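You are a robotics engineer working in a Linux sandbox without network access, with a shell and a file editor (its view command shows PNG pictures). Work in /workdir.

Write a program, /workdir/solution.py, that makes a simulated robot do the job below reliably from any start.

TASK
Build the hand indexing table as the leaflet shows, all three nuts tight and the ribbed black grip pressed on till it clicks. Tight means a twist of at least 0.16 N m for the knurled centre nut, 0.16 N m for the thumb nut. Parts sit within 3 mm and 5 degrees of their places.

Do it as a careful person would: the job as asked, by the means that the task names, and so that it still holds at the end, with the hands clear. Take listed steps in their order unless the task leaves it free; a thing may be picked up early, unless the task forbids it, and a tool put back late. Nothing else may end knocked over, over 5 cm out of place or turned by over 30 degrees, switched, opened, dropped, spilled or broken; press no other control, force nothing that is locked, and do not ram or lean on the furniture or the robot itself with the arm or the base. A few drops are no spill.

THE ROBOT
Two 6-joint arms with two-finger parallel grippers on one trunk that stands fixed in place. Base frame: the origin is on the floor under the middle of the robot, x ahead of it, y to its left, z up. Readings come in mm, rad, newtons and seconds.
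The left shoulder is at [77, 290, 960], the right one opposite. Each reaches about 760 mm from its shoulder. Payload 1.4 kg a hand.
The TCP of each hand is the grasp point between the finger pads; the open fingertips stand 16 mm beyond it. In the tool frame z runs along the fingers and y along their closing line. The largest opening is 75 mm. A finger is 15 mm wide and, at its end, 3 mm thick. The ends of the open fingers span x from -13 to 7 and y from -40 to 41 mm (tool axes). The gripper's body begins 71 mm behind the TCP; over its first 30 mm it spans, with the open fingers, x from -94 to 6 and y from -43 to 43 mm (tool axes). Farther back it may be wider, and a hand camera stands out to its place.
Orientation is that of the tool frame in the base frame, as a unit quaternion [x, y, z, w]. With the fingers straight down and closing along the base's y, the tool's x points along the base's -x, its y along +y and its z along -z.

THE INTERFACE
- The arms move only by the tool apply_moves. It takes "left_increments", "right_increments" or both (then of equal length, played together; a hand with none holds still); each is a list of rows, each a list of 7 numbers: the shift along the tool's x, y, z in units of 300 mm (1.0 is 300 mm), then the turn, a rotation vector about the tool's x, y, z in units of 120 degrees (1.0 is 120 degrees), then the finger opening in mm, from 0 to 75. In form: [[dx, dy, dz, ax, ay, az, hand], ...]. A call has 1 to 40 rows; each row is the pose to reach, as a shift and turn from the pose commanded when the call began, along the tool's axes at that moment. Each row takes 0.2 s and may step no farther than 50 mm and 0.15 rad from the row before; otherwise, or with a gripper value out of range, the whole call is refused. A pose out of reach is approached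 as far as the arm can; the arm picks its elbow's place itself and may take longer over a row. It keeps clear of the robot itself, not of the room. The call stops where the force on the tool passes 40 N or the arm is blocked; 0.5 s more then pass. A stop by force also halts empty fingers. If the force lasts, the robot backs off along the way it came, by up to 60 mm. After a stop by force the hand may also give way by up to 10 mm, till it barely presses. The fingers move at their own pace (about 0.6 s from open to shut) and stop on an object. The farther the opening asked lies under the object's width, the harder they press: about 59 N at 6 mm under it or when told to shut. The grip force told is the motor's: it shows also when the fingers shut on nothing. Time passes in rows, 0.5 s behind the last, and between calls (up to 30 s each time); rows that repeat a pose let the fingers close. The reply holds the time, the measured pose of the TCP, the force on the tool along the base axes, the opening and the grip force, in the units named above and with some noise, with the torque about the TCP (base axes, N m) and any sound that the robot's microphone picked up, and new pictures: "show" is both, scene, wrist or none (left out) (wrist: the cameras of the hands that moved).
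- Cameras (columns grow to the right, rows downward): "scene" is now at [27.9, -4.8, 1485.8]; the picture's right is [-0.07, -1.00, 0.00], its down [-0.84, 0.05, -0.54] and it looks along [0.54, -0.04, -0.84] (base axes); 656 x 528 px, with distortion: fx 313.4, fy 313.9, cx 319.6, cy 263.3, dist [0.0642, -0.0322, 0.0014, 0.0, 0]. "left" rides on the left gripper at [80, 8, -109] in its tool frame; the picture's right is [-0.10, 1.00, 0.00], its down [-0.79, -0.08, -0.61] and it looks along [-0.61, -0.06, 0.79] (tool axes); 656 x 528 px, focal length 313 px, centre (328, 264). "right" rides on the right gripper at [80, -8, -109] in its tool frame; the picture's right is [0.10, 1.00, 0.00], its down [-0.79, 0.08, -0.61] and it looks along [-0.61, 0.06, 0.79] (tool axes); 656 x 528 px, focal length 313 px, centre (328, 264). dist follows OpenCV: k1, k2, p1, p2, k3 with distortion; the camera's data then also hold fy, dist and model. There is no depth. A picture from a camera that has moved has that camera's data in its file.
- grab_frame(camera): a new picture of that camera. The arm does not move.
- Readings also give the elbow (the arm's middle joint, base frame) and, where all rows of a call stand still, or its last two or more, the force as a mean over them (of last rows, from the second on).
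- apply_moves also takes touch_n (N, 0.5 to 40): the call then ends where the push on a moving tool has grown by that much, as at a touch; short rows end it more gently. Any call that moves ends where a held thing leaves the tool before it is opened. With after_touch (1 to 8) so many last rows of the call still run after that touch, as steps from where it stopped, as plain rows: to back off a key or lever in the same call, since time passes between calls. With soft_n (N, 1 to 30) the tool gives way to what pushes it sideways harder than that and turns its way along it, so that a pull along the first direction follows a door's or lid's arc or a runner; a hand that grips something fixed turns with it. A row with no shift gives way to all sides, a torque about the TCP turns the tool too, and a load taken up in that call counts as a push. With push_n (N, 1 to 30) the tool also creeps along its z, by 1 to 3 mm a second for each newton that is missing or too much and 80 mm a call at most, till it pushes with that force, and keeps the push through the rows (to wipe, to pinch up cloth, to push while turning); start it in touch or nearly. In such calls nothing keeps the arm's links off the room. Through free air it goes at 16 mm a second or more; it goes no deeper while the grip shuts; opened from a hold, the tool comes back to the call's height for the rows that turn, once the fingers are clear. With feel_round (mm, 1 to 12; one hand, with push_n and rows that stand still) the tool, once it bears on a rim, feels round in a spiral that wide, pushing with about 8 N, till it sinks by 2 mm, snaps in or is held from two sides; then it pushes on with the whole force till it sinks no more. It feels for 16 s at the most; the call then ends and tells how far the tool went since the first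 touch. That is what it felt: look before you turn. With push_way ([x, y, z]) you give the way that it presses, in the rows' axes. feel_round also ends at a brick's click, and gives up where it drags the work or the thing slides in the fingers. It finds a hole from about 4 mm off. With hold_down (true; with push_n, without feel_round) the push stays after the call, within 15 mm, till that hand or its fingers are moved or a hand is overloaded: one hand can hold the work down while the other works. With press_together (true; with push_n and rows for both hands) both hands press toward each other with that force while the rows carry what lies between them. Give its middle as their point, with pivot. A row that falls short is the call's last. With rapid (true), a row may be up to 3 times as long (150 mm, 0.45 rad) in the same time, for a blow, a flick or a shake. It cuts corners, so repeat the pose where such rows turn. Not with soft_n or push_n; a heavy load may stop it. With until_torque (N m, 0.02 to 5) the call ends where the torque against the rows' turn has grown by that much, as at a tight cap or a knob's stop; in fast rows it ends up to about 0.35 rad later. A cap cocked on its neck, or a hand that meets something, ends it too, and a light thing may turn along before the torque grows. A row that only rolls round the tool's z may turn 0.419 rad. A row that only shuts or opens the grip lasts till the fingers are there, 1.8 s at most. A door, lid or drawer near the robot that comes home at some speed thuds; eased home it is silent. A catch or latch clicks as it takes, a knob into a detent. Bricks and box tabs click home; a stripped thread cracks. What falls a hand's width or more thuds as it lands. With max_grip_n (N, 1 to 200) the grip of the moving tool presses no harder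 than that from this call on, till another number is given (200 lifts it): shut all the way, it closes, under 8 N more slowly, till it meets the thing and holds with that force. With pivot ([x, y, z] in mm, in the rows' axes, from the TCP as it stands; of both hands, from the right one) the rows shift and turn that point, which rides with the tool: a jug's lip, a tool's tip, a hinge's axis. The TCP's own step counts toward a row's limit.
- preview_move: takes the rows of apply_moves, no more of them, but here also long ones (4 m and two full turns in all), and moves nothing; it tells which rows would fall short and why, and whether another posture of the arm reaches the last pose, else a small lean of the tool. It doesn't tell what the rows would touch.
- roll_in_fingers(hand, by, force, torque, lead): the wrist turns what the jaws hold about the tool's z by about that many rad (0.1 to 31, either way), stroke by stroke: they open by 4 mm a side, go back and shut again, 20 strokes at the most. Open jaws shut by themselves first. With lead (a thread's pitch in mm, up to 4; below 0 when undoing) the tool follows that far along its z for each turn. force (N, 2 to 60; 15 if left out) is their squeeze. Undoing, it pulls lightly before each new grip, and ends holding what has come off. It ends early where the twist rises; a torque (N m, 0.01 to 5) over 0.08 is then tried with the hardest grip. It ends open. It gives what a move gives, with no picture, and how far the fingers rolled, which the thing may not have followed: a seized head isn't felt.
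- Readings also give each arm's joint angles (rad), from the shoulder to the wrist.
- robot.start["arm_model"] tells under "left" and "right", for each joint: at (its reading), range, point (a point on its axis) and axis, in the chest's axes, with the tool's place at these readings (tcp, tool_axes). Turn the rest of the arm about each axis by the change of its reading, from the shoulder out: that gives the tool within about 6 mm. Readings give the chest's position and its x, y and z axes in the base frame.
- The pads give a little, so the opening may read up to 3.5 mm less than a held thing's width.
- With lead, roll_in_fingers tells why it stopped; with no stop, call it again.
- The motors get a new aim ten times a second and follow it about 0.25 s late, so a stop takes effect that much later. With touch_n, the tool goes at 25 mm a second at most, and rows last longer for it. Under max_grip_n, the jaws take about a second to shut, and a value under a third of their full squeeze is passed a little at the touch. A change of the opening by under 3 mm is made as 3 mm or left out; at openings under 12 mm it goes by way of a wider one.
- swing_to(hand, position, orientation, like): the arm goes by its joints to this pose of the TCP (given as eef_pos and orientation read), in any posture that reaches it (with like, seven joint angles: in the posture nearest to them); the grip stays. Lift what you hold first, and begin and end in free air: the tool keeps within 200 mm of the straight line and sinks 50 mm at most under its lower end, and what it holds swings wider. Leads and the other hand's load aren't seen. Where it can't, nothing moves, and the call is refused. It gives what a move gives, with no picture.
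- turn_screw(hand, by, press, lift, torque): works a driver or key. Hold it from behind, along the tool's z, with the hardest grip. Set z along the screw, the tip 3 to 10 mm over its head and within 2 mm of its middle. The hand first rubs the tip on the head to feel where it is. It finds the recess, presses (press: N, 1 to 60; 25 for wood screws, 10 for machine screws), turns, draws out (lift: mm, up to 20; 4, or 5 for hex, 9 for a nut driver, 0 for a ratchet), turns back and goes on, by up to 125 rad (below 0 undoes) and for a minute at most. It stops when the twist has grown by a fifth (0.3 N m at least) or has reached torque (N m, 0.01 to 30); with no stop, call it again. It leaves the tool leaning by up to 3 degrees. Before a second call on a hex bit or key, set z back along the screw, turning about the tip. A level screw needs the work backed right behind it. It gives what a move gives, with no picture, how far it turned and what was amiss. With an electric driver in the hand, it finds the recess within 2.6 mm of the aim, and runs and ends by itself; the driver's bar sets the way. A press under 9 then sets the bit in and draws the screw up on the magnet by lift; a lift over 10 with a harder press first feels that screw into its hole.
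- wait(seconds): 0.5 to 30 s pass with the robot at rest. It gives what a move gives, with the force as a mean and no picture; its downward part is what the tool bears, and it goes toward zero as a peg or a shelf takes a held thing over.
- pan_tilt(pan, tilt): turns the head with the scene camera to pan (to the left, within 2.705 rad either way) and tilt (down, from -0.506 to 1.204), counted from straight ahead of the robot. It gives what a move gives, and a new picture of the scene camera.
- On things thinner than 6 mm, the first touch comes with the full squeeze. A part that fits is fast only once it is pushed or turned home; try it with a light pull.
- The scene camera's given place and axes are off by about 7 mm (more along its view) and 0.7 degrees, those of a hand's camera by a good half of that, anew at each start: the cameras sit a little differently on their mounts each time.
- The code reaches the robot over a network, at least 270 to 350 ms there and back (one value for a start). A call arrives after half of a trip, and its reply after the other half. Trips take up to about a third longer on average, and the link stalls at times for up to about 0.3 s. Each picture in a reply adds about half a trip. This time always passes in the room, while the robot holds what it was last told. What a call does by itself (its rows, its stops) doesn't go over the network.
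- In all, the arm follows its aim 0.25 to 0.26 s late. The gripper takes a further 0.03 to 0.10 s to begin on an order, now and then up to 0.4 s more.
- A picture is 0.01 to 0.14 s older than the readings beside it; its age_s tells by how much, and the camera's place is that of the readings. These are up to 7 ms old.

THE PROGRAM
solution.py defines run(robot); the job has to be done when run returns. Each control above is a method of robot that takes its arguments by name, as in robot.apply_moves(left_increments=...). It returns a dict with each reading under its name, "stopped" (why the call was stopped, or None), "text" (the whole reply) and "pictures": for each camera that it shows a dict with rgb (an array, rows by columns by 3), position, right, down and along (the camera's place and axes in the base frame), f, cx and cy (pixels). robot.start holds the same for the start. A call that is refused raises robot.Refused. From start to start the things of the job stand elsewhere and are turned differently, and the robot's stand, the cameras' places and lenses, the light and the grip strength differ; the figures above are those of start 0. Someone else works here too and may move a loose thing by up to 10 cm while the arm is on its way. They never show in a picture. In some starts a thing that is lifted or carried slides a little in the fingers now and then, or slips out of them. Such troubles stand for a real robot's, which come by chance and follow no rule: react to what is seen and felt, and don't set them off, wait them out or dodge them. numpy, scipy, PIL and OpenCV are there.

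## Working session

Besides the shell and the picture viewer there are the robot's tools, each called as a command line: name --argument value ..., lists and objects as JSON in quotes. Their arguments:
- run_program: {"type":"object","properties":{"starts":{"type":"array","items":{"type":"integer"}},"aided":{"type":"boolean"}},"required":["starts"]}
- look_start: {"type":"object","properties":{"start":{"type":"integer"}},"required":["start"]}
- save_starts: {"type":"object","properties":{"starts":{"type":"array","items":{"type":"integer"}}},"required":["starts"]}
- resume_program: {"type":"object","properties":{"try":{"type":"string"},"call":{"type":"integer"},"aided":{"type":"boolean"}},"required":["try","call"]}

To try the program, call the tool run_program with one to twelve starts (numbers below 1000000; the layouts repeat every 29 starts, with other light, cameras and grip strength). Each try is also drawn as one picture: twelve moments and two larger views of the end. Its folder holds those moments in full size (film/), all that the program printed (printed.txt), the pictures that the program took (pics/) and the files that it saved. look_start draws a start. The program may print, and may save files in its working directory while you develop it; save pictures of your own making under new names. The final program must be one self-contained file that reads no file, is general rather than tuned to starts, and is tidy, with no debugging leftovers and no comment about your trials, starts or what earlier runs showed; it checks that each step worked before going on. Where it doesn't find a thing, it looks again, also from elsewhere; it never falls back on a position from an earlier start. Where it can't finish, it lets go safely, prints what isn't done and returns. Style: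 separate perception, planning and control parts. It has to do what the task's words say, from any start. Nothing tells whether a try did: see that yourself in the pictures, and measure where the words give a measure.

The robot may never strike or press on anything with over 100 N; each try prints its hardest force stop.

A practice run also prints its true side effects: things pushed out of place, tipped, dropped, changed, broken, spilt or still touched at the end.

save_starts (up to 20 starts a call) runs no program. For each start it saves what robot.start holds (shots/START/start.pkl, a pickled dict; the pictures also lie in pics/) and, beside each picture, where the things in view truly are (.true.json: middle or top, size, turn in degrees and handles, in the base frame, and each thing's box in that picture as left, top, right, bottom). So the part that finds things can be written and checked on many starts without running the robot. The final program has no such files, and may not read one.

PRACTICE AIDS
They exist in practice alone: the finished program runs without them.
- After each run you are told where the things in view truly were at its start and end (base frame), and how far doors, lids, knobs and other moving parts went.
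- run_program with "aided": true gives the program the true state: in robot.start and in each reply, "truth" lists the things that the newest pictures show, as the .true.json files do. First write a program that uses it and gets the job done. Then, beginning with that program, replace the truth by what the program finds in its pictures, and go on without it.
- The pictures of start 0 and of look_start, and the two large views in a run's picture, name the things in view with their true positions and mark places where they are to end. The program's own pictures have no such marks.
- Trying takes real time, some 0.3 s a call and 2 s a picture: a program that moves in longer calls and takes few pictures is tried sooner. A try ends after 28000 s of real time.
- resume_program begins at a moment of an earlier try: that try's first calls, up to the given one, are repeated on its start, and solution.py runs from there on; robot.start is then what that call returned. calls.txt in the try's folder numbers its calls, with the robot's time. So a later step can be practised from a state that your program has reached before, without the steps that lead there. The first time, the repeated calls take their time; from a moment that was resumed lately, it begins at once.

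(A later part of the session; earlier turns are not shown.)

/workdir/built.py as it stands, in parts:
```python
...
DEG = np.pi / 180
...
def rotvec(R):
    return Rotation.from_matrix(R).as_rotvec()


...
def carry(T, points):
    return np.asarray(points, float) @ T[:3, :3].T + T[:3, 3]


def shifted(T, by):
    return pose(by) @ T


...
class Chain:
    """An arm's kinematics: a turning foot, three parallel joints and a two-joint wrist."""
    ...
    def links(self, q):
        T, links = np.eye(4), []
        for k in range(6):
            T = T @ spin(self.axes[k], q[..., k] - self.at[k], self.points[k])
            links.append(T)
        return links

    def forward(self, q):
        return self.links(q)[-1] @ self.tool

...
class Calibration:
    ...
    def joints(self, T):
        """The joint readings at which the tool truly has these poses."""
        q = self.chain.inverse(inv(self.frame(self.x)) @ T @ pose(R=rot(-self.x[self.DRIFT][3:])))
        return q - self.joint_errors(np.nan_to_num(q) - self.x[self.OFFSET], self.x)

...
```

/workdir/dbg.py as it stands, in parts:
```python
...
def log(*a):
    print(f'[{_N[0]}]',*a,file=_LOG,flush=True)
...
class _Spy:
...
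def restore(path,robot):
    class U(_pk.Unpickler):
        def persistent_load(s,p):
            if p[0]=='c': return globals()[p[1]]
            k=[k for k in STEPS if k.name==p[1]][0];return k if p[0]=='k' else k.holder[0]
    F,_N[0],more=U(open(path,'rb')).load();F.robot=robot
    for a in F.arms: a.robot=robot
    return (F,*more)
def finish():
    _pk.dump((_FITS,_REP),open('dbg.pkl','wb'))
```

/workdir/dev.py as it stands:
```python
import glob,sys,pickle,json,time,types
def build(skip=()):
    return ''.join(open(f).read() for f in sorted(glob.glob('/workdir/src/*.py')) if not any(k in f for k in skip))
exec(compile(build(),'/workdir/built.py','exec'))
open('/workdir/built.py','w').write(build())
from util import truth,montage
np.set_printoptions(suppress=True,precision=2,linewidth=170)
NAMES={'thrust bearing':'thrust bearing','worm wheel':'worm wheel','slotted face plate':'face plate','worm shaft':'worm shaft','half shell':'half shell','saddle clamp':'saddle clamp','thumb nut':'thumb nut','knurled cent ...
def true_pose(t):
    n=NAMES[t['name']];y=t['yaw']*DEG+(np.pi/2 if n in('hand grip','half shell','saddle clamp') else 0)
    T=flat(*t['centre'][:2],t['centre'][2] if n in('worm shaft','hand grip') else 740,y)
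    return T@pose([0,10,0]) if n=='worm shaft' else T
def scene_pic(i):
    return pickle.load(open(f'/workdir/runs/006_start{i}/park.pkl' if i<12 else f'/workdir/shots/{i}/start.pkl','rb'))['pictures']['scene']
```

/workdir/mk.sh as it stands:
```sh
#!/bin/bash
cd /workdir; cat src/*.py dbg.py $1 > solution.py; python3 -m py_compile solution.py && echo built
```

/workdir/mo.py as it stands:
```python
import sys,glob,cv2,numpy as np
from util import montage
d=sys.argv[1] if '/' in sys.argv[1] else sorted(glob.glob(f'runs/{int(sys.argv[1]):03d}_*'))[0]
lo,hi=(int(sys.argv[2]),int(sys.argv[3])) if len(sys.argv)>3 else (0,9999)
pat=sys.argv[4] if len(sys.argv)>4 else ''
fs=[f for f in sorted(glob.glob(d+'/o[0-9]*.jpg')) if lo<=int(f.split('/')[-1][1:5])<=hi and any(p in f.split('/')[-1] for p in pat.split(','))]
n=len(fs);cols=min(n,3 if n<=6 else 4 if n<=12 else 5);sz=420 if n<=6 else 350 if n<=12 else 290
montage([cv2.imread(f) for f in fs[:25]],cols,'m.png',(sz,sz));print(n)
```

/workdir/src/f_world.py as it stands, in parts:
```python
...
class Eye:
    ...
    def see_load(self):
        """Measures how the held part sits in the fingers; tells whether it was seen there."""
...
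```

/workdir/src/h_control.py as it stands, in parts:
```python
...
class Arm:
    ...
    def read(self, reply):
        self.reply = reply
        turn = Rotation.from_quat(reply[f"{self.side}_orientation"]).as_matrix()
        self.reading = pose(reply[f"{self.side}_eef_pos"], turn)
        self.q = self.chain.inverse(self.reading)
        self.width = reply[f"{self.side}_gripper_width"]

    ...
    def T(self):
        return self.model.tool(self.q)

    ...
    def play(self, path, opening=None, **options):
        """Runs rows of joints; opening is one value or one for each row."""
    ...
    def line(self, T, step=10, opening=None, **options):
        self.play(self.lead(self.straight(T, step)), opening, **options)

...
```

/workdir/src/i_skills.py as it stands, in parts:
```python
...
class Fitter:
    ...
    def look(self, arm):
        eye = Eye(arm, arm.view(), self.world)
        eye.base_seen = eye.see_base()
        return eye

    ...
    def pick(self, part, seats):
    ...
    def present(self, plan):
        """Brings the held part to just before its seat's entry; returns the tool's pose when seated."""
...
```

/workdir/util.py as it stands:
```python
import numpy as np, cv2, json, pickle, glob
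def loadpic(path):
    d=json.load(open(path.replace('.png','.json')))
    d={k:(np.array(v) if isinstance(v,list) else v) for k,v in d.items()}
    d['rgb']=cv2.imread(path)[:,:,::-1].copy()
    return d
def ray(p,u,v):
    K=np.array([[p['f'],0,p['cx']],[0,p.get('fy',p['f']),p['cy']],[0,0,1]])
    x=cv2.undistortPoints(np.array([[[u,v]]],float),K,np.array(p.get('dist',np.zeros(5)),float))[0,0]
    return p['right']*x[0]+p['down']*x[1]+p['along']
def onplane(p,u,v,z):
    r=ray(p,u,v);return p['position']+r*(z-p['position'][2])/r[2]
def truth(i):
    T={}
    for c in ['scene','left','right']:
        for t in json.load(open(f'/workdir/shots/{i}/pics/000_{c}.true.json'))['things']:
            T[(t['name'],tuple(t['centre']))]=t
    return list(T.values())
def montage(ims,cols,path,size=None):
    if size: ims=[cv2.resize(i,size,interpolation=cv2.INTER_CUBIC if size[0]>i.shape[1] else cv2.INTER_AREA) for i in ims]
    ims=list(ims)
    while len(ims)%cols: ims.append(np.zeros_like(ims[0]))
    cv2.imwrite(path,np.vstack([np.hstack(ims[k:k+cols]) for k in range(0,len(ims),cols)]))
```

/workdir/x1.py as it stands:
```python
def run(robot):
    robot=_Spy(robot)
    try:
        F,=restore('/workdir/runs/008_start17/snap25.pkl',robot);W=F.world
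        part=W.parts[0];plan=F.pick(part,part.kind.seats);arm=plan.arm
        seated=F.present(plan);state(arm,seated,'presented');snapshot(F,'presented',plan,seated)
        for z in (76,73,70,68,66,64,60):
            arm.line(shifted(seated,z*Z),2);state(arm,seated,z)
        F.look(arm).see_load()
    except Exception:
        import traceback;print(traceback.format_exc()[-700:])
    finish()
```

resume_program --try "008_start17" --call 25

```text
start 17: the program ran to its end; ended at 114 s after 14 calls; force stops 0; side effects: wt bearing is still touched; picture: runs/009_start17/film.png
truly, at the start (base frame, mm): thrust bearing middle [449.0, 108.0, 748.0], turned 26.0 degrees; worm wheel middle [307.0, 206.0, 755.0], turned -14.0 degrees; slotted face plate middle [436.0, 309.0, 753.0], turned -122.0 degrees; worm shaft middle [505.0, -152.0, 760.0], turned -15.0 degrees; half shell middle [428.0, -123.0, 748.0], turned -119.0 degrees; saddle clamp middle [306.0, -306.0, 748.0], turned 19.0 degrees; half shell middle [225.0, 30.0, 748.0], turned -153.0 degrees; saddle clamp middle [439.0, -290.0, 748.0], turned -49.0 degrees; thumb nut middle [299.0, 23.0, 747.0], turned -62.0 degrees; thumb nut middle [240.0, -60.0, 747.0], turned -111.0 degrees; knurled centre nut middle [365.0, 98.0, 747.0], turned 123.0 degrees; ribbed hand grip middle [541.0, -263.0, 764.0], turned -93.0 degrees; worm holder middle [508.0, -143.0, 751.0], turned -108.0 degrees; knob holder middle [540.0, -264.0, 744.0], turned -93.0 degrees; sample gear middle [355.0, -438.0, 749.0], turned -90.0 degrees; hand table leaflet middle [667.0, 112.0, 873.0], turned -92.0 degrees
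truly, at the end (base frame, mm): thrust bearing middle [454.0, 21.0, 846.0], turned -174.0 degrees; worm wheel middle [307.0, 206.0, 755.0], turned -14.0 degrees; slotted face plate middle [436.0, 309.0, 753.0], turned -122.0 degrees; worm shaft middle [505.0, -152.0, 760.0], turned -15.0 degrees; half shell middle [428.0, -123.0, 748.0], turned -119.0 degrees; saddle clamp middle [306.0, -306.0, 748.0], turned 19.0 degrees; half shell middle [225.0, 30.0, 748.0], turned -153.0 degrees; saddle clamp middle [439.0, -290.0, 748.0], turned -49.0 degrees; thumb nut middle [299.0, 23.0, 747.0], turned -62.0 degrees; thumb nut middle [240.0, -60.0, 747.0], turned -111.0 degrees; knurled centre nut middle [365.0, 98.0, 747.0], turned 123.0 degrees; ribbed hand grip middle [541.0, -263.0, 764.0], turned -93.0 degrees; worm holder middle [508.0, -143.0, 751.0], turned -108.0 degrees; hand table leaflet middle [667.0, 112.0, 873.0], turned -92.0 degrees; sample gear middle [355.0, -438.0, 749.0], turned -90.0 degrees; brown sample mailer left inner wall middle [350.0, -537.0, 741.0], turned to 0.0 degrees (shut 90.0, open 0.0)
truly, parts that move: brown sample mailer left inner wall turns from 90 (shut) to 0 (open) degrees: 0 at the start, 0 to 0 on the way, 0 at the end; brown sample mailer left wall top turns from 90 (shut) to 0 (open) degrees: 0 at the start, 0 to 0 on the way, 0 at the end; brown sample mailer left outer wall turns from 90 (shut) to 0 (open) degrees: -0 at the start, -0 to -0 on the way, -0 at the end
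Traceback (most recent call last):
  File "solution.py", line 1407, in run
    seated=F.present(plan);state(arm,seated,'presented');snapshot(F,'presented',plan,seated)
                           ^^^^^
NameError: name 'state' is not defined. Did you mean: 'seated'?
```

```bash
cd /workdir; cat >> dbg.py <<'E'
def state(arm,seated,tag):
    log(tag,'pos',(arm.T-seated)[:3,3],'tilt',rotvec(arm.T[:3,:3]@seated[:3,:3].T)/DEG,'F',arm.reply[arm.side+'_wrist_force'],'w',arm.width)
E
cat runs/009_start17/log.txt | cut -c1-200; python3 mo.py 9 34 99
```

```text
[27] see_base left base ok sup [0.68] n 1151 d [-1.33  0.45 -0.79  0.26  0.23 -0.11] cam moved [0.35 0.45 0.41] 0.2s
[27] see_part left thrust bearing ok sup [0.78 0.78] n 168 d [-2.58 -3.61 -0.35  0.03 -0.04 -0.41] cam moved [0.02 0.01 0.02] 0.2s
[29] see_base left base ok sup [0.67] n 1136 d [ 0.6   1.19 -0.27  0.05  0.05  0.11] cam moved [-0.61 -0.98  0.18] 0.2s
[29] see_part left thrust bearing ok sup [0.81 0.82] n 202 d [ 4.84  4.92 -1.06  0.06 -0.05 -1.81] cam moved [ 0.01 -0.    0.04] 0.2s
[34] see_base left base ok sup [0.55] n 1126 d [-0.12 -1.05  0.54  0.04 -0.1  -0.1 ] cam moved [ 0.51  1.16 -0.52] 0.2s
[34] see_load left thrust bearing ok sup [0.78 0.78] n 212 d [-0.4  -1.01 -1.11  1.79 -1.41  0.06] cam moved [0. 0. 0.] 0.1s
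[36] see_base left base ok sup [0.57] n 1404 d [ 0.72  0.34 -0.18  0.05 -0.12  0.04] cam moved [-0.27 -0.18  0.09] 0.2s
[36] see_load left thrust bearing ok sup [0.78 0.78] n 200 d [ 0.12 -0.06 -0.17 -0.1  -0.42 -0.05] cam moved [0. 0. 0.] 0.1s
[38] see_base left base ok sup [0.57] n 1401 d [ 0.   -0.95  0.23 -0.03 -0.02 -0.03] cam moved [ 0.09  0.8  -0.17] 0.3s
[38] see_load left thrust bearing ok sup [0.78 0.79] n 206 d [ 0.02 -0.02  0.07 -0.13 -0.06 -0.01] cam moved [0. 0. 0.] 0.1s
6
```

View /workdir/m.png

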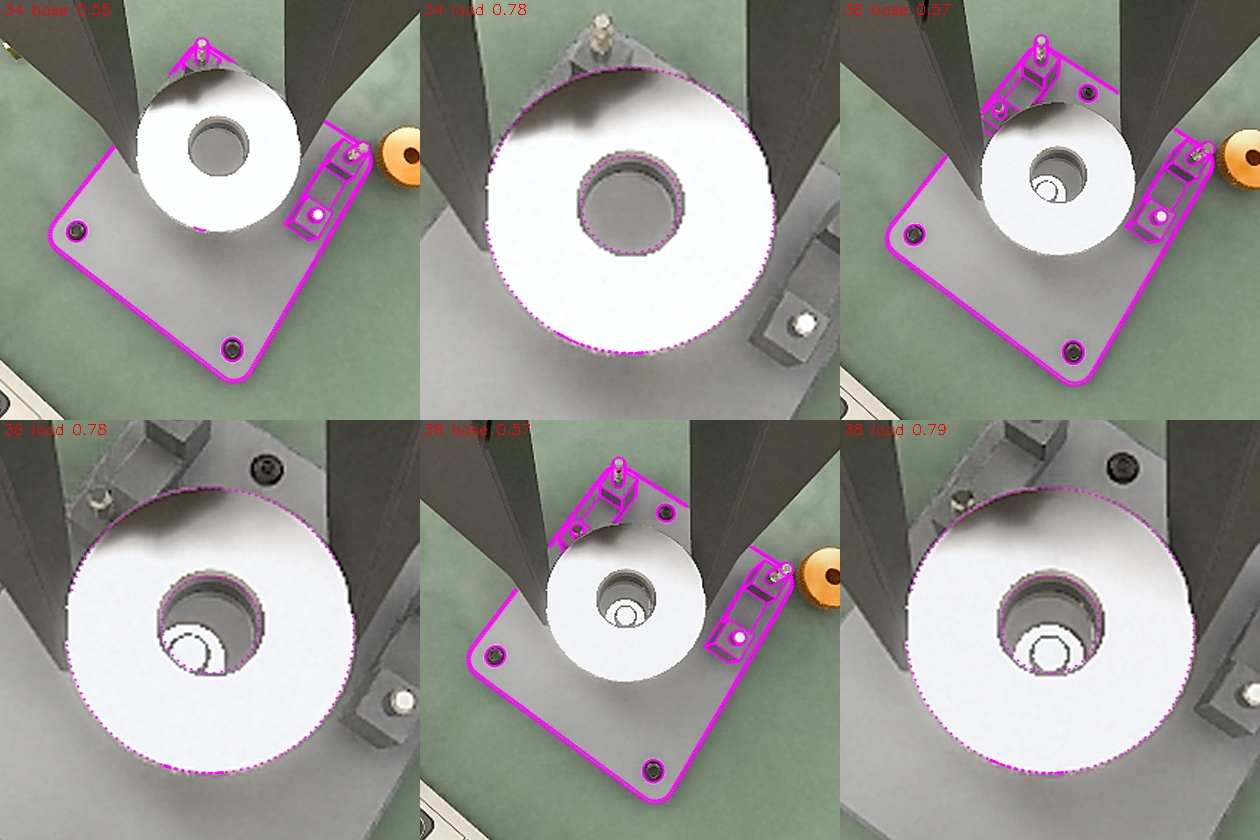

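```bash
cd /workdir; cat >> dbg.py <<'E'
_play=Arm.play
def _p(self,path,opening=None,**o):
    goal=self.chain.forward(path[-1])
    try: return _play(self,path,opening,**o)
    finally: log('  play',self.side[0],len(path),o or '','err',(self.reading-goal)[:3,3].round(1),'q',(self.q-path[-1])/DEG,'F',self.reply[self.side+'_wrist_force'],'w',self.width)
Arm.play=_p
E
./mk.sh x1.py
```

```text
built
```

resume_program --try "008_start17" --call 25

```text
start 17: the program ran to its end; ended at 124 s after 23 calls; force stops 0; side effects: wt bearing is still touched; picture: runs/010_start17/film.png
truly, at the start (base frame, mm): thrust bearing middle [449.0, 108.0, 748.0], turned 26.0 degrees; worm wheel middle [307.0, 206.0, 755.0], turned -14.0 degrees; slotted face plate middle [436.0, 309.0, 753.0], turned -122.0 degrees; worm shaft middle [505.0, -152.0, 760.0], turned -15.0 degrees; half shell middle [428.0, -123.0, 748.0], turned -119.0 degrees; saddle clamp middle [306.0, -306.0, 748.0], turned 19.0 degrees; half shell middle [225.0, 30.0, 748.0], turned -153.0 degrees; saddle clamp middle [439.0, -290.0, 748.0], turned -49.0 degrees; thumb nut middle [299.0, 23.0, 747.0], turned -62.0 degrees; thumb nut middle [240.0, -60.0, 747.0], turned -111.0 degrees; knurled centre nut middle [365.0, 98.0, 747.0], turned 123.0 degrees; ribbed hand grip middle [541.0, -263.0, 764.0], turned -93.0 degrees; worm holder middle [508.0, -143.0, 751.0], turned -108.0 degrees; knob holder middle [540.0, -264.0, 744.0], turned -93.0 degrees; sample gear middle [355.0, -438.0, 749.0], turned -90.0 degrees; hand table leaflet middle [667.0, 112.0, 873.0], turned -92.0 degrees
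truly, at the end (base frame, mm): thrust bearing middle [455.0, 23.0, 822.0], turned -172.0 degrees; worm wheel middle [307.0, 206.0, 755.0], turned -14.0 degrees; slotted face plate middle [436.0, 309.0, 753.0], turned -122.0 degrees; worm shaft middle [505.0, -152.0, 760.0], turned -15.0 degrees; half shell middle [428.0, -123.0, 748.0], turned -119.0 degrees; saddle clamp middle [306.0, -306.0, 748.0], turned 19.0 degrees; half shell middle [225.0, 30.0, 748.0], turned -153.0 degrees; saddle clamp middle [439.0, -290.0, 748.0], turned -49.0 degrees; thumb nut middle [299.0, 23.0, 747.0], turned -62.0 degrees; thumb nut middle [240.0, -60.0, 747.0], turned -111.0 degrees; knurled centre nut middle [365.0, 98.0, 747.0], turned 123.0 degrees; ribbed hand grip middle [541.0, -263.0, 764.0], turned -93.0 degrees; worm holder middle [508.0, -143.0, 751.0], turned -108.0 degrees; hand table leaflet middle [667.0, 112.0, 873.0], turned -92.0 degrees; sample gear middle [355.0, -438.0, 749.0], turned -90.0 degrees; brown sample mailer left inner wall middle [350.0, -537.0, 741.0], turned to 0.0 degrees (shut 90.0, open 0.0)
truly, parts that move: brown sample mailer left inner wall turns from 90 (shut) to 0 (open) degrees: 0 at the start, 0 to 0 on the way, 0 at the end; brown sample mailer left wall top turns from 90 (shut) to 0 (open) degrees: 0 at the start, 0 to 0 on the way, 0 at the end; brown sample mailer left front ear turns from 90 (shut) to 0 (open) degrees: -0 at the start, -0 to -0 on the way, -0 at the end; brown sample mailer left outer wall turns from 90 (shut) to 0 (open) degrees: -0 at the start, -0 to -0 on the way, -0 at the end; brown sample mailer left back ear turns from 90 (shut) to 0 (open) degrees: 0 at the start, 0 to 0 on the way, 0 at the end
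```

```bash
cd /workdir; cat runs/010_start17/log.txt | cut -c1-170
```

```text
[26]   play l 15  err [-1.8  1.9  1.5] q [-0.12 -0.52  0.59  0.08  0.24 -0.32] F [-1.0, 0.4, 0.8] w 75.1
[27] see_base left base ok sup [0.68] n 1160 d [-1.24  0.42 -0.82  0.24  0.23 -0.1 ] cam moved [0.26 0.42 0.45] 0.2s
[27] see_part left thrust bearing ok sup [0.77 0.77] n 168 d [ 0.25 -7.62 -0.27  0.03 -0.05 -0.23] cam moved [0.02 0.01 0.02] 0.2s
[28]   play l 17  err [-0.4 -0.4 -1. ] q [ 0.06  0.14 -0.04 -0.02  0.02 -0.03] F [-0.3, 0.0, -0.6] w 58.1
[29] see_base left base ok sup [0.66] n 1131 d [ 0.59  1.24 -0.24  0.05  0.04  0.1 ] cam moved [-0.59 -1.04  0.16] 0.2s
[29] see_part left thrust bearing ok sup [0.83 0.83] n 168 d [-2.18 -8.73 -0.84  0.03 -0.05 -0.81] cam moved [ 0.01 -0.    0.04] 0.2s
[30]   play l 5  err [3.1 2.4 3.7] q [-0.33 -0.37 -0.39  0.4   0.23 -0.07] F [-0.1, -0.5, 0.7] w 58.1
[31]   play l 1  err [-0.9  2.5 -1.4] q [-0.24  0.21 -0.03  0.37  0.19  0.12] F [-0.4, 0.9, -0.7] w 58.1
[32]   play l 1 {'max_grip_n': 45} err [-0.7  1.9 -1.4] q [-0.2   0.21 -0.02  0.26  0.1   0.17] F [-0.1, 0.0, -0.4] w 46.2
[33]   play l 5  err [-2.9  1.9 -8.9] q [-0.07  0.93  0.44 -0.54  0.26  0.  ] F [-0.2, -0.3, -1.9] w 46.2
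[34]   play l 40  err [-1.1 -0.2 -1.2] q [-0.21  0.29 -0.66  0.65 -1.08  0.31] F [0.5, -0.3, -1.7] w 45.9
[35] see_base left base ok sup [0.54] n 1141 d [-0.25 -1.36  0.67 -0.04 -0.06 -0.11] cam moved [ 0.48  1.16 -0.61] 0.3s
[35] see_load left thrust bearing ok sup [0.8  0.81] n 220 d [-0.98 -1.99 -1.86  0.91 -1.32  0.  ] cam moved [0. 0. 0.] 0.1s
[36]   play l 15  err [-2.7  0.9 -5.9] q [-0.09  0.57 -0.    0.33 -0.88  0.1 ] F [-1.2, -0.1, -2.2] w 45.9
[37] see_base left base ok sup [0.59] n 1419 d [ 0.47  0.33 -0.01  0.05 -0.06  0.05] cam moved [-0.23 -0.15 -0.02] 0.3s
[37] see_load left thrust bearing ok sup [0.81 0.81] n 201 d [ 0.09 -0.1  -0.02 -0.35 -0.44  0.  ] cam moved [0. 0. 0.] 0.1s
[38]   play l 14  err [-0.7  0.3 -1.2] q [ 0.04 -0.02  0.31 -0.13 -0.03 -0.17] F [0.0, -0.4, -1.5] w 45.9
[39] see_base left base ok sup [0.58] n 1423 d [ 0.04 -0.19  0.17  0.02 -0.06  0.01] cam moved [ 0.16  0.25 -0.15] 0.3s
[39] see_load left thrust bearing ok sup [0.81 0.81] n 202 d [ 0.07 -0.01 -0.01 -0.08 -0.17 -0.25] cam moved [0. 0. 0.] 0.1s
[40]   play l 14  err [ 0.7 -1.1  1.3] q [-0.   -0.07 -0.22 -0.03 -0.09  0.02] F [0.1, -0.7, -0.9] w 45.9
[40] presented pos [ 0.68 -1.09 84.42] tilt [-0.31 -0.15  0.01] F [0.1, -0.7, -0.9] w 45.9
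[40] snapshot presented
[41]   play l 5  err [-0.3  0.1  2.1] q [-0.06 -0.13 -0.39  0.61 -0.29 -0.02] F [-0.1, 0.5, -1.0] w 45.9
[41] 76 pos [-1.28  1.41 73.5 ] tilt [0.44 0.5  0.  ] F [-0.1, 0.5, -1.0] w 45.9
[42]   play l 1  err [-0.4  0.9 -2.6] q [-0.11  0.2   0.16 -0.08 -0.23 -0.14] F [0.7, -1.7, -0.8] w 45.9
[42] 73 pos [-0.65  1.14 71.32] tilt [0.09 0.12 0.  ] F [0.7, -1.7, -0.8] w 45.9
[43]   play l 1  err [-0.7  1.4  2.4] q [-0.11 -0.71  0.67 -0.1  -0.17 -0.22] F [-0.1, 0.0, -2.2] w 45.9
[43] 70 pos [ 0.04 -0.67 70.93] tilt [-0.28 -0.15 -0.09] F [-0.1, 0.0, -2.2] w 45.9
[44]   play l 2  err [0.6 0.1 3.4] q [-0.1  -0.5   0.07  0.09 -0.12 -0.18] F [0.2, 0.2, -1.9] w 45.9
[44] 68 pos [ 1.39  0.78 69.5 ] tilt [-0.07 -0.2   0.2 ] F [0.2, 0.2, -1.9] w 45.9
[45]   play l 2  err [2.6 0.2 5.6] q [-0.15 -0.47 -0.31  0.16  0.36  0.06] F [0.7, 0.1, -1.0] w 45.9
[45] 66 pos [ 0.4   0.29 66.36] tilt [ 0.07 -0.13 -0.03] F [0.7, 0.1, -1.0] w 45.9
[46]   play l 2  err [ 2.2 -0.3  3.1] q [-0.06 -0.13 -0.33  0.02  0.4   0.08] F [0.2, 0.9, -2.0] w 45.9
[46] 64 pos [ 0.16  0.44 61.81] tilt [ 0.13 -0.11  0.25] F [0.2, 0.9, -2.0] w 45.9
[47]   play l 1  err [ 1.7 -0.2  0.6] q [-0.02 -0.16  0.3  -0.66  0.39  0.03] F [0.2, -0.7, -0.7] w 45.9
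[47] 60 pos [ 0.68  0.17 58.54] tilt [-0.08 -0.31 -0.18] F [0.2, -0.7, -0.7] w 45.9
[48] see_base left base ok sup [0.59] n 1486 d [ 0.15 -0.1  -0.03  0.05  0.   -0.01] cam moved [-0.15  0.24  0.02] 0.2s
[48] see_load left thrust bearing ok sup [0.78 0.77] n 220 d [-0.09 -0.08  0.22 -0.42  0.24 -0.01] cam moved [0. 0. 0.] 0.1s
```

```bash
cd /workdir; stat -c '%y %n' runs/006_start*/park.pkl runs/006_start*/film.png runs/008_start17/{solution.py,log.txt,film.png} runs/010_start17/{solution.py,log.txt,film.png} | cut -c12-19,36- | sort | head -40; nproc; tail -3 runs/006_start0/calls.txt
```

```text
00:00:00 runs/006_start0/film.png
00:00:00 runs/006_start1/film.png
00:00:00 runs/006_start10/film.png
00:00:00 runs/006_start11/film.png
00:00:00 runs/006_start2/film.png
00:00:00 runs/006_start3/film.png
00:00:00 runs/006_start4/film.png
00:00:00 runs/006_start5/film.png
00:00:00 runs/006_start6/film.png
00:00:00 runs/006_start7/film.png
00:00:00 runs/006_start8/film.png
00:00:00 runs/006_start9/film.png
00:00:00 runs/008_start17/film.png
00:00:00 runs/010_start17/film.png
03:22:14 runs/006_start6/park.pkl
03:22:15 runs/006_start0/park.pkl
03:22:15 runs/006_start3/park.pkl
03:22:16 runs/006_start1/park.pkl
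03:22:37 runs/006_start7/park.pkl
03:22:39 runs/006_start8/park.pkl
03:22:40 runs/006_start10/park.pkl
03:22:41 runs/006_start2/park.pkl
03:22:58 runs/006_start11/park.pkl
03:22:58 runs/006_start4/park.pkl
03:23:00 runs/006_start5/park.pkl
03:23:03 runs/006_start9/park.pkl
03:45:44 runs/008_start17/solution.py
03:47:44 runs/008_start17/log.txt
03:51:39 runs/010_start17/solution.py
03:52:42 runs/010_start17/log.txt
2
1 4.1 s apply_moves
```

```bash
cd /workdir; cat > x2.py <<'E'
def run(robot):
    robot=_Spy(robot)
    try:
        F,plan,seated=restore('/workdir/runs/010_start17/snap40.pkl',robot);W=F.world;arm=plan.arm
        for z in (72,60,45,30,15,5,0,-4,-8,-14,-20):
            arm.line(shifted(seated,z*Z),4);state(arm,seated,z)
        rec=[]
        q0=arm.model.joints(shifted(seated,-8*Z))
        for k in range(6):
            for s in (1,-1):
                d=np.zeros(6);d[k]=s*[1.5,1.5,2,5,5,4][k]*DEG
                if k==1 and s==-1: d[k]/=2
                arm.play(np.array([q0+d*f for f in (.3,.6,1,1,1,1)]))
                rec.append((q0+d,arm.q,arm.reply['left_wrist_force'],arm.reply['left_wrist_torque']))
        _pk.dump((arm.chain.__dict__,rec),open('k.pkl','wb'))
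        arm.line(shifted(seated,-6*Z));F.look(arm).see_load();state(arm,seated,'end')
    except Exception:
        import traceback;print(traceback.format_exc()[-700:])
    finish()
E
./mk.sh x2.py
```

```text
built
```

resume_program --try "010_start17" --call 40

```text
start 17: the program ran to its end; ended at 110 s after 2 calls; force stops 0; side effects: none; picture: runs/011_start17/film.png
truly, at the start (base frame, mm): thrust bearing middle [449.0, 108.0, 748.0], turned 26.0 degrees; worm wheel middle [307.0, 206.0, 755.0], turned -14.0 degrees; slotted face plate middle [436.0, 309.0, 753.0], turned -122.0 degrees; worm shaft middle [505.0, -152.0, 760.0], turned -15.0 degrees; half shell middle [428.0, -123.0, 748.0], turned -119.0 degrees; saddle clamp middle [306.0, -306.0, 748.0], turned 19.0 degrees; half shell middle [225.0, 30.0, 748.0], turned -153.0 degrees; saddle clamp middle [439.0, -290.0, 748.0], turned -49.0 degrees; thumb nut middle [299.0, 23.0, 747.0], turned -62.0 degrees; thumb nut middle [240.0, -60.0, 747.0], turned -111.0 degrees; knurled centre nut middle [365.0, 98.0, 747.0], turned 123.0 degrees; ribbed hand grip middle [541.0, -263.0, 764.0], turned -93.0 degrees; worm holder middle [508.0, -143.0, 751.0], turned -108.0 degrees; knob holder middle [540.0, -264.0, 744.0], turned -93.0 degrees; sample gear middle [355.0, -438.0, 749.0], turned -90.0 degrees; hand table leaflet middle [667.0, 112.0, 873.0], turned -92.0 degrees
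truly, at the end (base frame, mm): thrust bearing middle [442.0, 109.0, 748.0], turned 35.0 degrees; worm wheel middle [307.0, 206.0, 755.0], turned -14.0 degrees; slotted face plate middle [436.0, 309.0, 753.0], turned -122.0 degrees; worm shaft middle [505.0, -152.0, 760.0], turned -15.0 degrees; half shell middle [428.0, -123.0, 748.0], turned -119.0 degrees; saddle clamp middle [306.0, -306.0, 748.0], turned 19.0 degrees; half shell middle [225.0, 30.0, 748.0], turned -153.0 degrees; saddle clamp middle [439.0, -290.0, 748.0], turned -49.0 degrees; thumb nut middle [299.0, 23.0, 747.0], turned -62.0 degrees; thumb nut middle [240.0, -60.0, 747.0], turned -111.0 degrees; knurled centre nut middle [365.0, 98.0, 747.0], turned 123.0 degrees; ribbed hand grip middle [541.0, -263.0, 764.0], turned -93.0 degrees; hand table leaflet middle [667.0, 112.0, 873.0], turned -92.0 degrees; sample gear middle [355.0, -438.0, 749.0], turned -90.0 degrees; worm holder middle [508.0, -143.0, 751.0], turned -108.0 degrees; brown sample mailer left inner wall middle [350.0, -537.0, 741.0], turned to 0.0 degrees (shut 90.0, open 0.0)
truly, parts that move: brown sample mailer left inner wall turns from 90 (shut) to 0 (open) degrees: 0 at the start, 0 to 0 on the way, 0 at the end; brown sample mailer left wall top turns from 90 (shut) to 0 (open) degrees: 0 at the start, 0 to 0 on the way, 0 at the end; brown sample mailer left front ear turns from 90 (shut) to 0 (open) degrees: -0 at the start, -0 to -0 on the way, -0 at the end; brown sample mailer left outer wall turns from 90 (shut) to 0 (open) degrees: -0 at the start, -0 to -0 on the way, -0 at the end; brown sample mailer left back ear turns from 90 (shut) to 0 (open) degrees: 0 at the start, 0 to 0 on the way, 0 at the end
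^^^^^^^^^^^^^^^^^^^^^^^^^^^^^^^^^^^^^^^^^^^^^^^^^^^^^
  File "solution.py", line 1407, in _p
    try: return _play(self,path,opening,**o)
                ~~~~~^^^^^^^^^^^^^^^^^^^^^^^
  File "solution.py", line 1144, in play
    self.read(self.robot.apply_moves(**{f"{self.side}_increments": rows}, **options))
              ~~~~~~~~~~~~~~~~~~~~~~^^^^^^^^^^^^^^^^^^^^^^^^^^^^^^^^^^^^^^^^^^^^^^^^
  File "solution.py", line 1372, in w
    rep=f(**k)
           ~~~~~~~~~~~~^^
Refused: row 1 steps farther than a row can; nothing moved
```

```bash
cd /workdir; cat runs/011_start17/log.txt | cut -c1-150
```

```text
[41]   play l 4  err [-11.3  83.3 -49.8] q [-32.81   6.25  -0.1    4.15 -39.26 153.63] F [1.1, -0.1, 0.6] w 0.0
[41] 72 pos [-11.23  93.16  18.43] tilt [   4.29    0.21 -172.17] F [1.1, -0.1, 0.6] w 0.0
[41]   play l 61  err [-12.   85.1 -41. ] q [-32.89   5.38  -0.56   5.75 -39.26 153.37] F [1.1, -0.1, 0.6] w 0.0
```

```bash
cd /workdir; sed -n '22,50p' runs/010_start17/calls.txt | tr '\n' ';'; echo; cat runs/011_start17/calls.txt | tail -22| tr '\n' ';'; ls runs/011_start17 runs/011_start17/pics runs/010_start17/pics
```

```text
22 62.5 s grab_frame;23 67.7 s apply_moves;24 68.1 s grab_frame;25 73.6 s apply_moves;26 78.6 s apply_moves;27 78.9 s grab_frame;28 84.5 s apply_moves;29 84.9 s grab_frame;30 87.4 s apply_moves;31 88.4 s apply_moves;32 90.2 s apply_moves;33 92.0 s apply_moves;34 101.1 s apply_moves;35 101.4 s grab_frame;36 105.8 s apply_moves;37 106.2 s grab_frame;38 110.4 s apply_moves;39 110.7 s grab_frame;40 114.9 s apply_moves;41 116.8 s apply_moves;42 117.8 s apply_moves;43 118.8 s apply_moves;44 120.1 s apply_moves;45 121.3 s apply_moves;46 122.6 s apply_moves;47 123.7 s apply_moves;48 124.0 s grab_frame;
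20 58.5 s grab_frame;21 62.2 s apply_moves;22 62.5 s grab_frame;23 67.7 s apply_moves;24 68.1 s grab_frame;25 73.6 s apply_moves;26 78.6 s apply_moves;27 78.9 s grab_frame;28 84.5 s apply_moves;29 84.9 s grab_frame;30 87.4 s apply_moves;31 88.4 s apply_moves;32 90.2 s apply_moves;33 92.0 s apply_moves;34 93.9 s apply_moves;35 94.2 s grab_frame;36 98.7 s apply_moves;37 99.0 s grab_frame;38 103.2 s apply_moves;39 103.5 s grab_frame;40 107.8 s apply_moves;41 109.4 s apply_moves;runs/010_start17/pics:
038_left.json
038_left.png
042_left.json
042_left.png
050_left.json
050_left.png
052_left.json
052_left.png
055_left.json
055_left.png
066_left.json
066_left.png

runs/011_start17:
calls.txt
dbg.pkl
film
film.png
log.txt
printed.txt
solution.pyls: cannot access 'runs/011_start17/pics': No such file or directory
```

View /workdir/runs/011_start17/film.png

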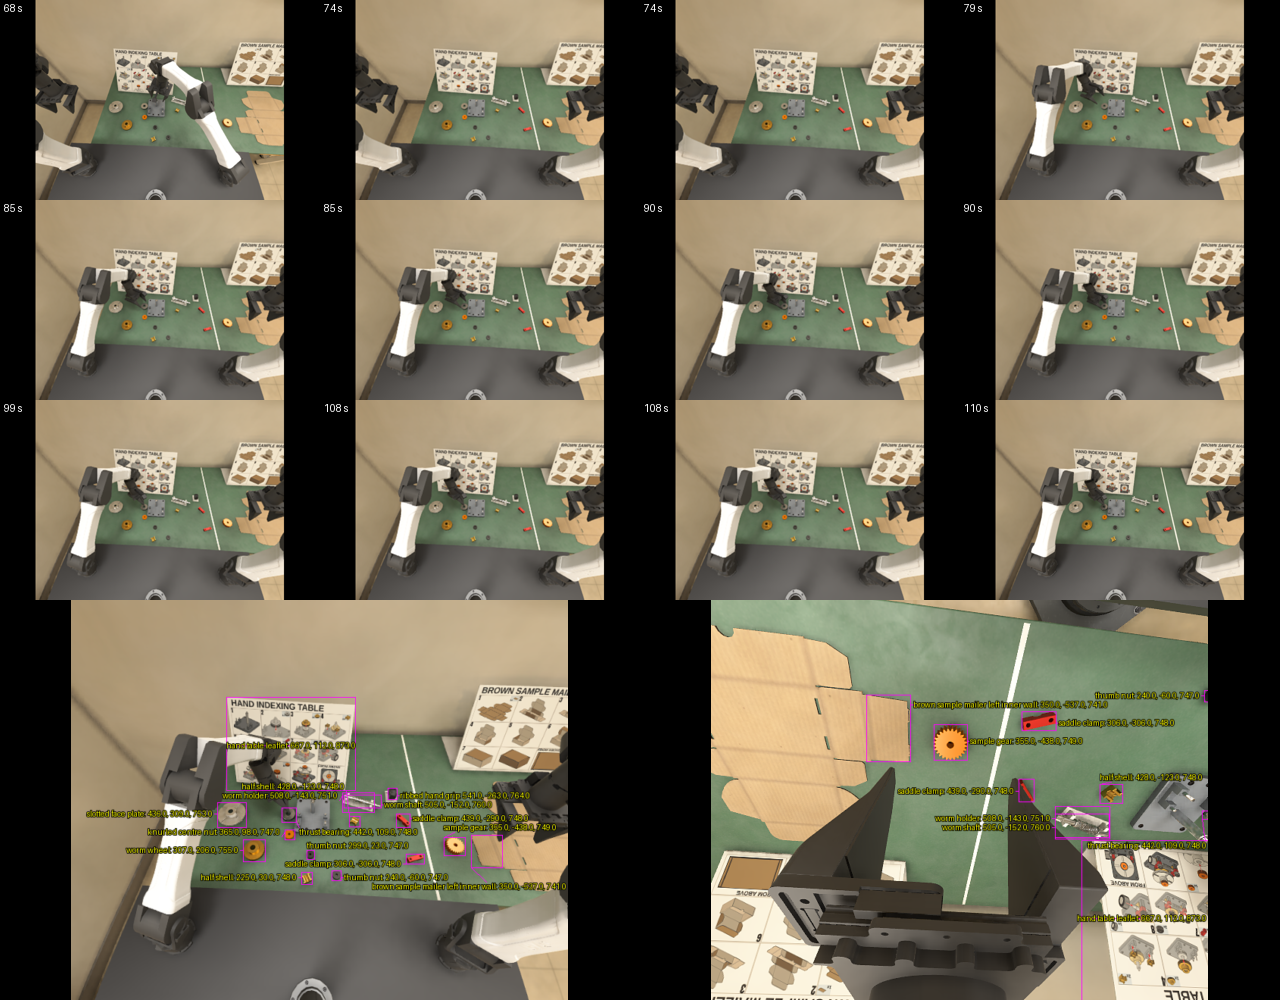

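```bash
cd /workdir; python3 - <<'E'
s=open('x2.py').read()
s=s.replace("F,plan,seated=restore('/workdir/runs/010_start17/snap40.pkl',robot);W=F.world;arm=plan.arm","""F,=restore('/workdir/runs/008_start17/snap25.pkl',robot);W=F.world
        part=W.parts[0];plan=F.pick(part,part.kind.seats);arm=plan.arm
        seated=F.present(plan)""")
open('x2.py','w').write(s)
E
./mk.sh x2.py
```

```text
built
```

resume_program --try "008_start17" --call 25

```text
start 17: the program ran to its end; ended at 154 s after 38 calls; force stops 0; side effects: wt bearing is still touched; picture: runs/012_start17/film.png
truly, at the start (base frame, mm): thrust bearing middle [449.0, 108.0, 748.0], turned 26.0 degrees; worm wheel middle [307.0, 206.0, 755.0], turned -14.0 degrees; slotted face plate middle [436.0, 309.0, 753.0], turned -122.0 degrees; worm shaft middle [505.0, -152.0, 760.0], turned -15.0 degrees; half shell middle [428.0, -123.0, 748.0], turned -119.0 degrees; saddle clamp middle [306.0, -306.0, 748.0], turned 19.0 degrees; half shell middle [225.0, 30.0, 748.0], turned -153.0 degrees; saddle clamp middle [439.0, -290.0, 748.0], turned -49.0 degrees; thumb nut middle [299.0, 23.0, 747.0], turned -62.0 degrees; thumb nut middle [240.0, -60.0, 747.0], turned -111.0 degrees; knurled centre nut middle [365.0, 98.0, 747.0], turned 123.0 degrees; ribbed hand grip middle [541.0, -263.0, 764.0], turned -93.0 degrees; worm holder middle [508.0, -143.0, 751.0], turned -108.0 degrees; knob holder middle [540.0, -264.0, 744.0], turned -93.0 degrees; sample gear middle [355.0, -438.0, 749.0], turned -90.0 degrees; hand table leaflet middle [667.0, 112.0, 873.0], turned -92.0 degrees
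truly, at the end (base frame, mm): thrust bearing middle [455.0, 23.0, 763.0], turned -173.0 degrees; worm wheel middle [307.0, 206.0, 755.0], turned -14.0 degrees; slotted face plate middle [436.0, 309.0, 753.0], turned -122.0 degrees; worm shaft middle [505.0, -152.0, 760.0], turned -15.0 degrees; half shell middle [428.0, -123.0, 748.0], turned -119.0 degrees; saddle clamp middle [306.0, -306.0, 748.0], turned 19.0 degrees; half shell middle [225.0, 30.0, 748.0], turned -153.0 degrees; saddle clamp middle [439.0, -290.0, 748.0], turned -49.0 degrees; thumb nut middle [299.0, 23.0, 747.0], turned -62.0 degrees; thumb nut middle [240.0, -60.0, 747.0], turned -111.0 degrees; knurled centre nut middle [365.0, 98.0, 747.0], turned 123.0 degrees; ribbed hand grip middle [541.0, -263.0, 764.0], turned -93.0 degrees; worm holder middle [508.0, -143.0, 751.0], turned -108.0 degrees; hand table leaflet middle [667.0, 112.0, 873.0], turned -92.0 degrees; sample gear middle [355.0, -438.0, 749.0], turned -90.0 degrees; brown sample mailer left inner wall middle [350.0, -537.0, 741.0], turned to 0.0 degrees (shut 90.0, open 0.0)
truly, parts that move: brown sample mailer left inner wall turns from 90 (shut) to 0 (open) degrees: 0 at the start, 0 to 0 on the way, 0 at the end; brown sample mailer left wall top turns from 90 (shut) to 0 (open) degrees: 0 at the start, 0 to 0 on the way, 0 at the end; brown sample mailer left front ear turns from 90 (shut) to 0 (open) degrees: -0 at the start, -0 to -0 on the way, -0 at the end; brown sample mailer left outer wall turns from 90 (shut) to 0 (open) degrees: -0 at the start, -0 to -0 on the way, -0 at the end; brown sample mailer left back ear turns from 90 (shut) to 0 (open) degrees: 0 at the start, 0 to 0 on the way, 0 at the end
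```

```bash
cd /workdir; grep -v see_ runs/012_start17/log.txt | cut -c1-150
```

```text
[26]   play l 15  err [-1.8  1.9  1.5] q [-0.12 -0.52  0.59  0.08  0.24 -0.32] F [-1.0, 0.4, 0.8] w 75.1
[28]   play l 17  err [-1.5 -0.1 -1.2] q [ 0.    0.26 -0.06  0.26 -0.14 -0.1 ] F [-3.3, 0.4, -0.1] w 58.1
[30]   play l 5  err [3.4 1.4 4.3] q [-0.25 -0.2  -0.79  0.66  0.06 -0.41] F [-0.4, -0.4, 0.6] w 58.1
[31]   play l 1 {'max_grip_n': 45} err [3.8 1.2 4.1] q [-0.25 -0.33 -0.52  0.3   0.04 -0.12] F [0.5, 1.0, 0.1] w 46.2
[32]   play l 5  err [-1.   2.4 -8.7] q [-0.01  0.82  0.3  -0.74  0.82  0.13] F [-0.5, 0.7, -1.1] w 46.2
[33]   play l 40  err [-0.9  0.2 -2.8] q [-0.15  0.24 -0.07  0.09 -0.71  0.13] F [0.2, -0.2, -2.2] w 46.2
[35]   play l 15  err [-2.8  1.1 -7.3] q [-0.    0.55  0.5  -0.18 -0.53  0.  ] F [-0.9, 0.9, -1.9] w 46.2
[37]   play l 14  err [ 0.8 -0.2  0.1] q [-0.08 -0.12  0.14 -0.35 -0.08 -0.01] F [0.5, -0.3, -2.0] w 46.2
[39]   play l 3  err [ 1.4 -0.9  4.9] q [-0.13 -0.6  -0.17  0.05 -0.27 -0.02] F [-0.1, -0.8, -0.7] w 46.2
[39] 72 pos [-0.01  0.01 72.49] tilt [-0.17 -0.08  0.06] F [-0.1, -0.8, -0.7] w 46.2
[40]   play l 4  err [ 1.4 -1.1  5.2] q [-0.08 -0.34 -0.66  0.53 -0.13  0.22] F [0.2, 1.2, -1.5] w 46.2
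[40] 60 pos [-0.16 -0.28 60.63] tilt [0.03 0.   0.11] F [0.2, 1.2, -1.5] w 46.2
[41]   play l 4  err [ 1.9 -1.4  6.2] q [-0.01 -0.29 -0.9   0.77  0.15  0.22] F [0.2, -0.5, -0.6] w 46.2
[41] 45 pos [ 0.63  0.16 46.23] tilt [0.16 0.05 0.03] F [0.2, -0.5, -0.6] w 46.2
[42]   play l 5  err [ 2.7 -1.3  5.8] q [-0.08 -0.37 -0.65  0.44  0.2  -0.05] F [0.6, -0.2, -1.3] w 46.2
[42] 30 pos [ 0.02 -0.71 30.66] tilt [-0.07 -0.03  0.08] F [0.6, -0.2, -1.3] w 46.2
[43]   play l 4  err [ 2.2 -1.9  5.4] q [-0.05 -0.32 -0.76  0.54 -0.03  0.24] F [-0.3, -0.1, -1.4] w 46.2
[43] 15 pos [ 1.04  0.33 15.78] tilt [0.04 0.   0.11] F [-0.3, -0.1, -1.4] w 46.2
[44]   play l 3  err [ 3.2 -1.3  5.5] q [-0.14 -0.12 -1.1   0.85  0.14  0.03] F [0.4, -0.7, -0.8] w 46.2
[44] 5 pos [ 0.66 -0.38  5.63] tilt [0.14 0.05 0.13] F [0.4, -0.7, -0.8] w 46.2
[45]   play l 2  err [ 3.4 -0.5  5.3] q [-0.19 -0.19 -0.88  0.64  0.25  0.24] F [0.2, 0.0, -1.1] w 46.2
[45] 0 pos [1.15 0.57 0.26] tilt [0.14 0.04 0.13] F [0.2, 0.0, -1.1] w 46.2
[46]   play l 2  err [ 3.1 -1.6  7.8] q [-0.04 -0.4  -1.04  1.04  0.36  0.07] F [-0.7, 1.4, 0.6] w 46.2
[46] -4 pos [ 0.23 -0.82 -1.28] tilt [ 0.2  -0.05  0.02] F [-0.7, 1.4, 0.6] w 46.2
[47]   play l 2  err [ 3.3 -1.4 11.6] q [-0.07 -0.88 -1.02  1.41  0.41  0.21] F [-1.6, -0.2, 2.9] w 46.2
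[47] -8 pos [ 1.77  1.   -1.52] tilt [ 0.19 -0.08  0.17] F [-1.6, -0.2, 2.9] w 46.2
[48]   play l 4  err [ 4.8  0.1 17.4] q [-0.23 -1.6  -0.9   1.92  0.72 -0.11] F [-1.5, 1.7, 3.3] w 46.2
[48] -14 pos [ 1.64  0.92 -1.73] tilt [ 0.31 -0.39  0.15] F [-1.5, 1.7, 3.3] w 46.2
[49]   play l 5  err [ 4.3 -0.6 23.2] q [-0.13 -2.27 -1.04  2.75  0.73  0.14] F [-2.2, 1.1, 4.6] w 46.2
[49] -20 pos [ 1.13  0.11 -1.95] tilt [ 0.33 -0.38  0.05] F [-2.2, 1.1, 4.6] w 46.2
[50]   play l 6  err [7.4 8.5 7. ] q [-1.11 -0.55 -0.26  0.67  0.89  0.29] F [0.9, 0.9, -0.2] w 46.2
[51]   play l 6  err [-4.3 -8.3  6.4] q [ 1.05 -0.52 -0.63  1.07 -0.11  0.15] F [-2.3, -0.3, 0.1] w 46.2
[52]   play l 6  err [ 5.3 -2.7 17.8] q [-0.09 -1.76 -0.77  1.25  0.58  0.1 ] F [-2.2, 1.7, 1.3] w 45.9
[53]   play l 6  err [0.1 2.7 1. ] q [-0.1   0.16 -0.34  0.84  0.47  0.18] F [0.0, -0.2, -0.3] w 45.9
[54]   play l 6  err [ 9.2 -7.  14. ] q [-0.06 -1.12 -1.13 -0.33  0.68  0.02] F [0.6, -0.9, 2.3] w 45.9
[55]   play l 6  err [-5.7  8.3 -0.6] q [-0.14 -0.2   0.62  1.86  0.11  0.17] F [-2.1, 1.5, -1.9] w 45.9
[56]   play l 6  err [ 12.7 -11.5   6. ] q [-0.08 -0.14 -1.37 -2.47  0.4   0.01] F [2.9, -1.7, -0.9] w 45.9
[57]   play l 6  err [-10.2  13.7   6.4] q [-0.06 -0.69 -0.08  5.22  0.52  0.49] F [-2.2, 0.4, 1.6] w 45.9
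[58]   play l 6  err [-6.1 -6.7 -1.1] q [ 0.32 -0.56 -0.01  0.41 -2.84  0.1 ] F [-1.8, -1.4, -1.4] w 45.9
[59]   play l 6  err [ 9.2  7.  14.1] q [-0.3  -0.7  -0.64  1.23  3.63 -0.07] F [-0.1, 1.0, 2.2] w 45.9
[60]   play l 6  err [ 3.6 -1.6  6.8] q [-0.17 -0.56 -0.59  0.59  0.07 -1.15] F [-0.9, -0.3, -0.1] w 45.9
[61]   play l 6  err [-0.3  2.2  6.7] q [-0.19 -0.62 -0.49  1.1  -0.13  2.91] F [-1.2, 0.2, 1.3] w 45.9
[62]   play l 1  err [ 2.9 -1.3  8.8] q [-0.18 -0.79 -0.71  0.96 -0.07 -0.15] F [-1.3, 0.9, 0.0] w 45.9
[63] end pos [-0.2   0.09 -1.06] tilt [ 0.01 -0.1   0.08] F [-1.3, 0.9, 0.0] w 45.9
```

```bash
cd /workdir; cat > t8.py <<'E'
from dev import *
d,rec=pickle.load(open('runs/012_start17/k.pkl','rb'));c=Chain.__new__(Chain);c.__dict__=d
A=[];B=[]
for qc,q,F,M in rec:
    L=c.links(q);p=(L[-1]@c.tool)[:3,3]
    tau=[(L[k][:3,:3]@c.axes[k])@(np.cross(p-carry(L[k],c.points[k]),F)/1000+M) for k in range(6)]
    A.append(q-qc);B.append(tau);print((q-qc)/DEG,np.array(tau),M)
A=np.array(A);B=np.array(B)
for k in range(6): print(k,np.polyfit(A[:,k],B[:,k],1))
print(c.points,c.axes,c.tool,c.limits)
E
python3 t8.py
```

```text
[-1.11 -0.55 -0.26  0.67  0.89  0.29] [-0.68  0.11  0.07  0.02  0.03  0.07] [-0.07, 0.09, 0.08]
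[ 1.05 -0.52 -0.63  1.07 -0.11  0.15] [ 0.71  0.24  0.44  0.32 -0.28  0.07] [0.01, 0.04, 0.03]
[-0.09 -1.76 -0.77  1.25  0.58  0.1 ] [-0.09 -0.15  0.52  0.51 -0.14  0.16] [-0.19, 0.1, 0.02]
[-0.1   0.16 -0.34  0.84  0.47  0.18] [ 0.1   0.14  0.05 -0.   -0.04 -0.04] [0.03, 0.01, -0.02]
[-0.06 -1.12 -1.13 -0.33  0.68  0.02] [ 0.17 -1.15 -0.78 -0.14  0.16 -0.06] [0.01, 0.1, 0.02]
[-0.14 -0.2   0.62  1.86  0.11  0.17] [ 0.01  1.34  1.25  0.54 -0.26  0.08] [0.03, 0.0, -0.02]
[-0.08 -0.14 -1.37 -2.47  0.4   0.01] [-0.2  -0.23 -0.87 -0.72 -0.04 -0.06] [-0.09, 0.04, 0.08]
[-0.06 -0.69 -0.08  5.22  0.52  0.49] [ 0.46 -0.26  0.34  0.51 -0.09  0.01] [0.04, 0.14, -0.02]
[ 0.32 -0.56 -0.01  0.41 -2.84  0.1 ] [ 1.02  0.64  0.35  0.01 -0.6   0.03] [-0.11, 0.1, 0.02]
[-0.3  -0.7  -0.64  1.23  3.63 -0.07] [-0.35 -0.75 -0.15  0.27  0.41  0.  ] [0.13, -0.02, -0.01]
[-0.17 -0.56 -0.59  0.59  0.07 -1.15] [ 0.41  0.18  0.21  0.14 -0.14 -0.05] [0.04, 0.05, -0.05]
[-0.19 -0.62 -0.49  1.1  -0.13  2.91] [-0.19 -0.38  0.04  0.23 -0.3   0.43] [-0.2, 0.25, 0.44]
0 [44.08  0.17]
1 [32.3   0.32]
2 [52.15  0.56]
3 [ 9.56 -0.02]
4 [ 9.52 -0.17]
5 [7.4  0.02]
[[  60.   300.1  919.2]
 [  77.6  290.5  960.1]
 [ 127.4  263.4 1217.9]
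 [ 344.9  145.  1265.5]
 [ 378.8  126.6 1191. ]
 [ 343.7  145.9 1156.2]] [[ 0.    0.   -1.  ]
 [ 0.48  0.88  0.  ]
 [ 0.48  0.88  0.  ]
 [ 0.48  0.88  0.  ]
 [ 0.88 -0.48 -0.01]
 [ 0.01 -0.01  1.  ]] [[  -1.      0.     -0.01  298.4 ]
 [   0.      1.      0.01  147.5 ]
 [   0.01    0.01   -1.   1025.7 ]
 [   0.      0.      0.      1.  ]] [[-2.58  3.02]
 [-1.54  2.06]
 [ 0.03  3.05]
 [-1.54  1.54]
 [ 0.03  3.11]
 [-2.06  2.06]]
```

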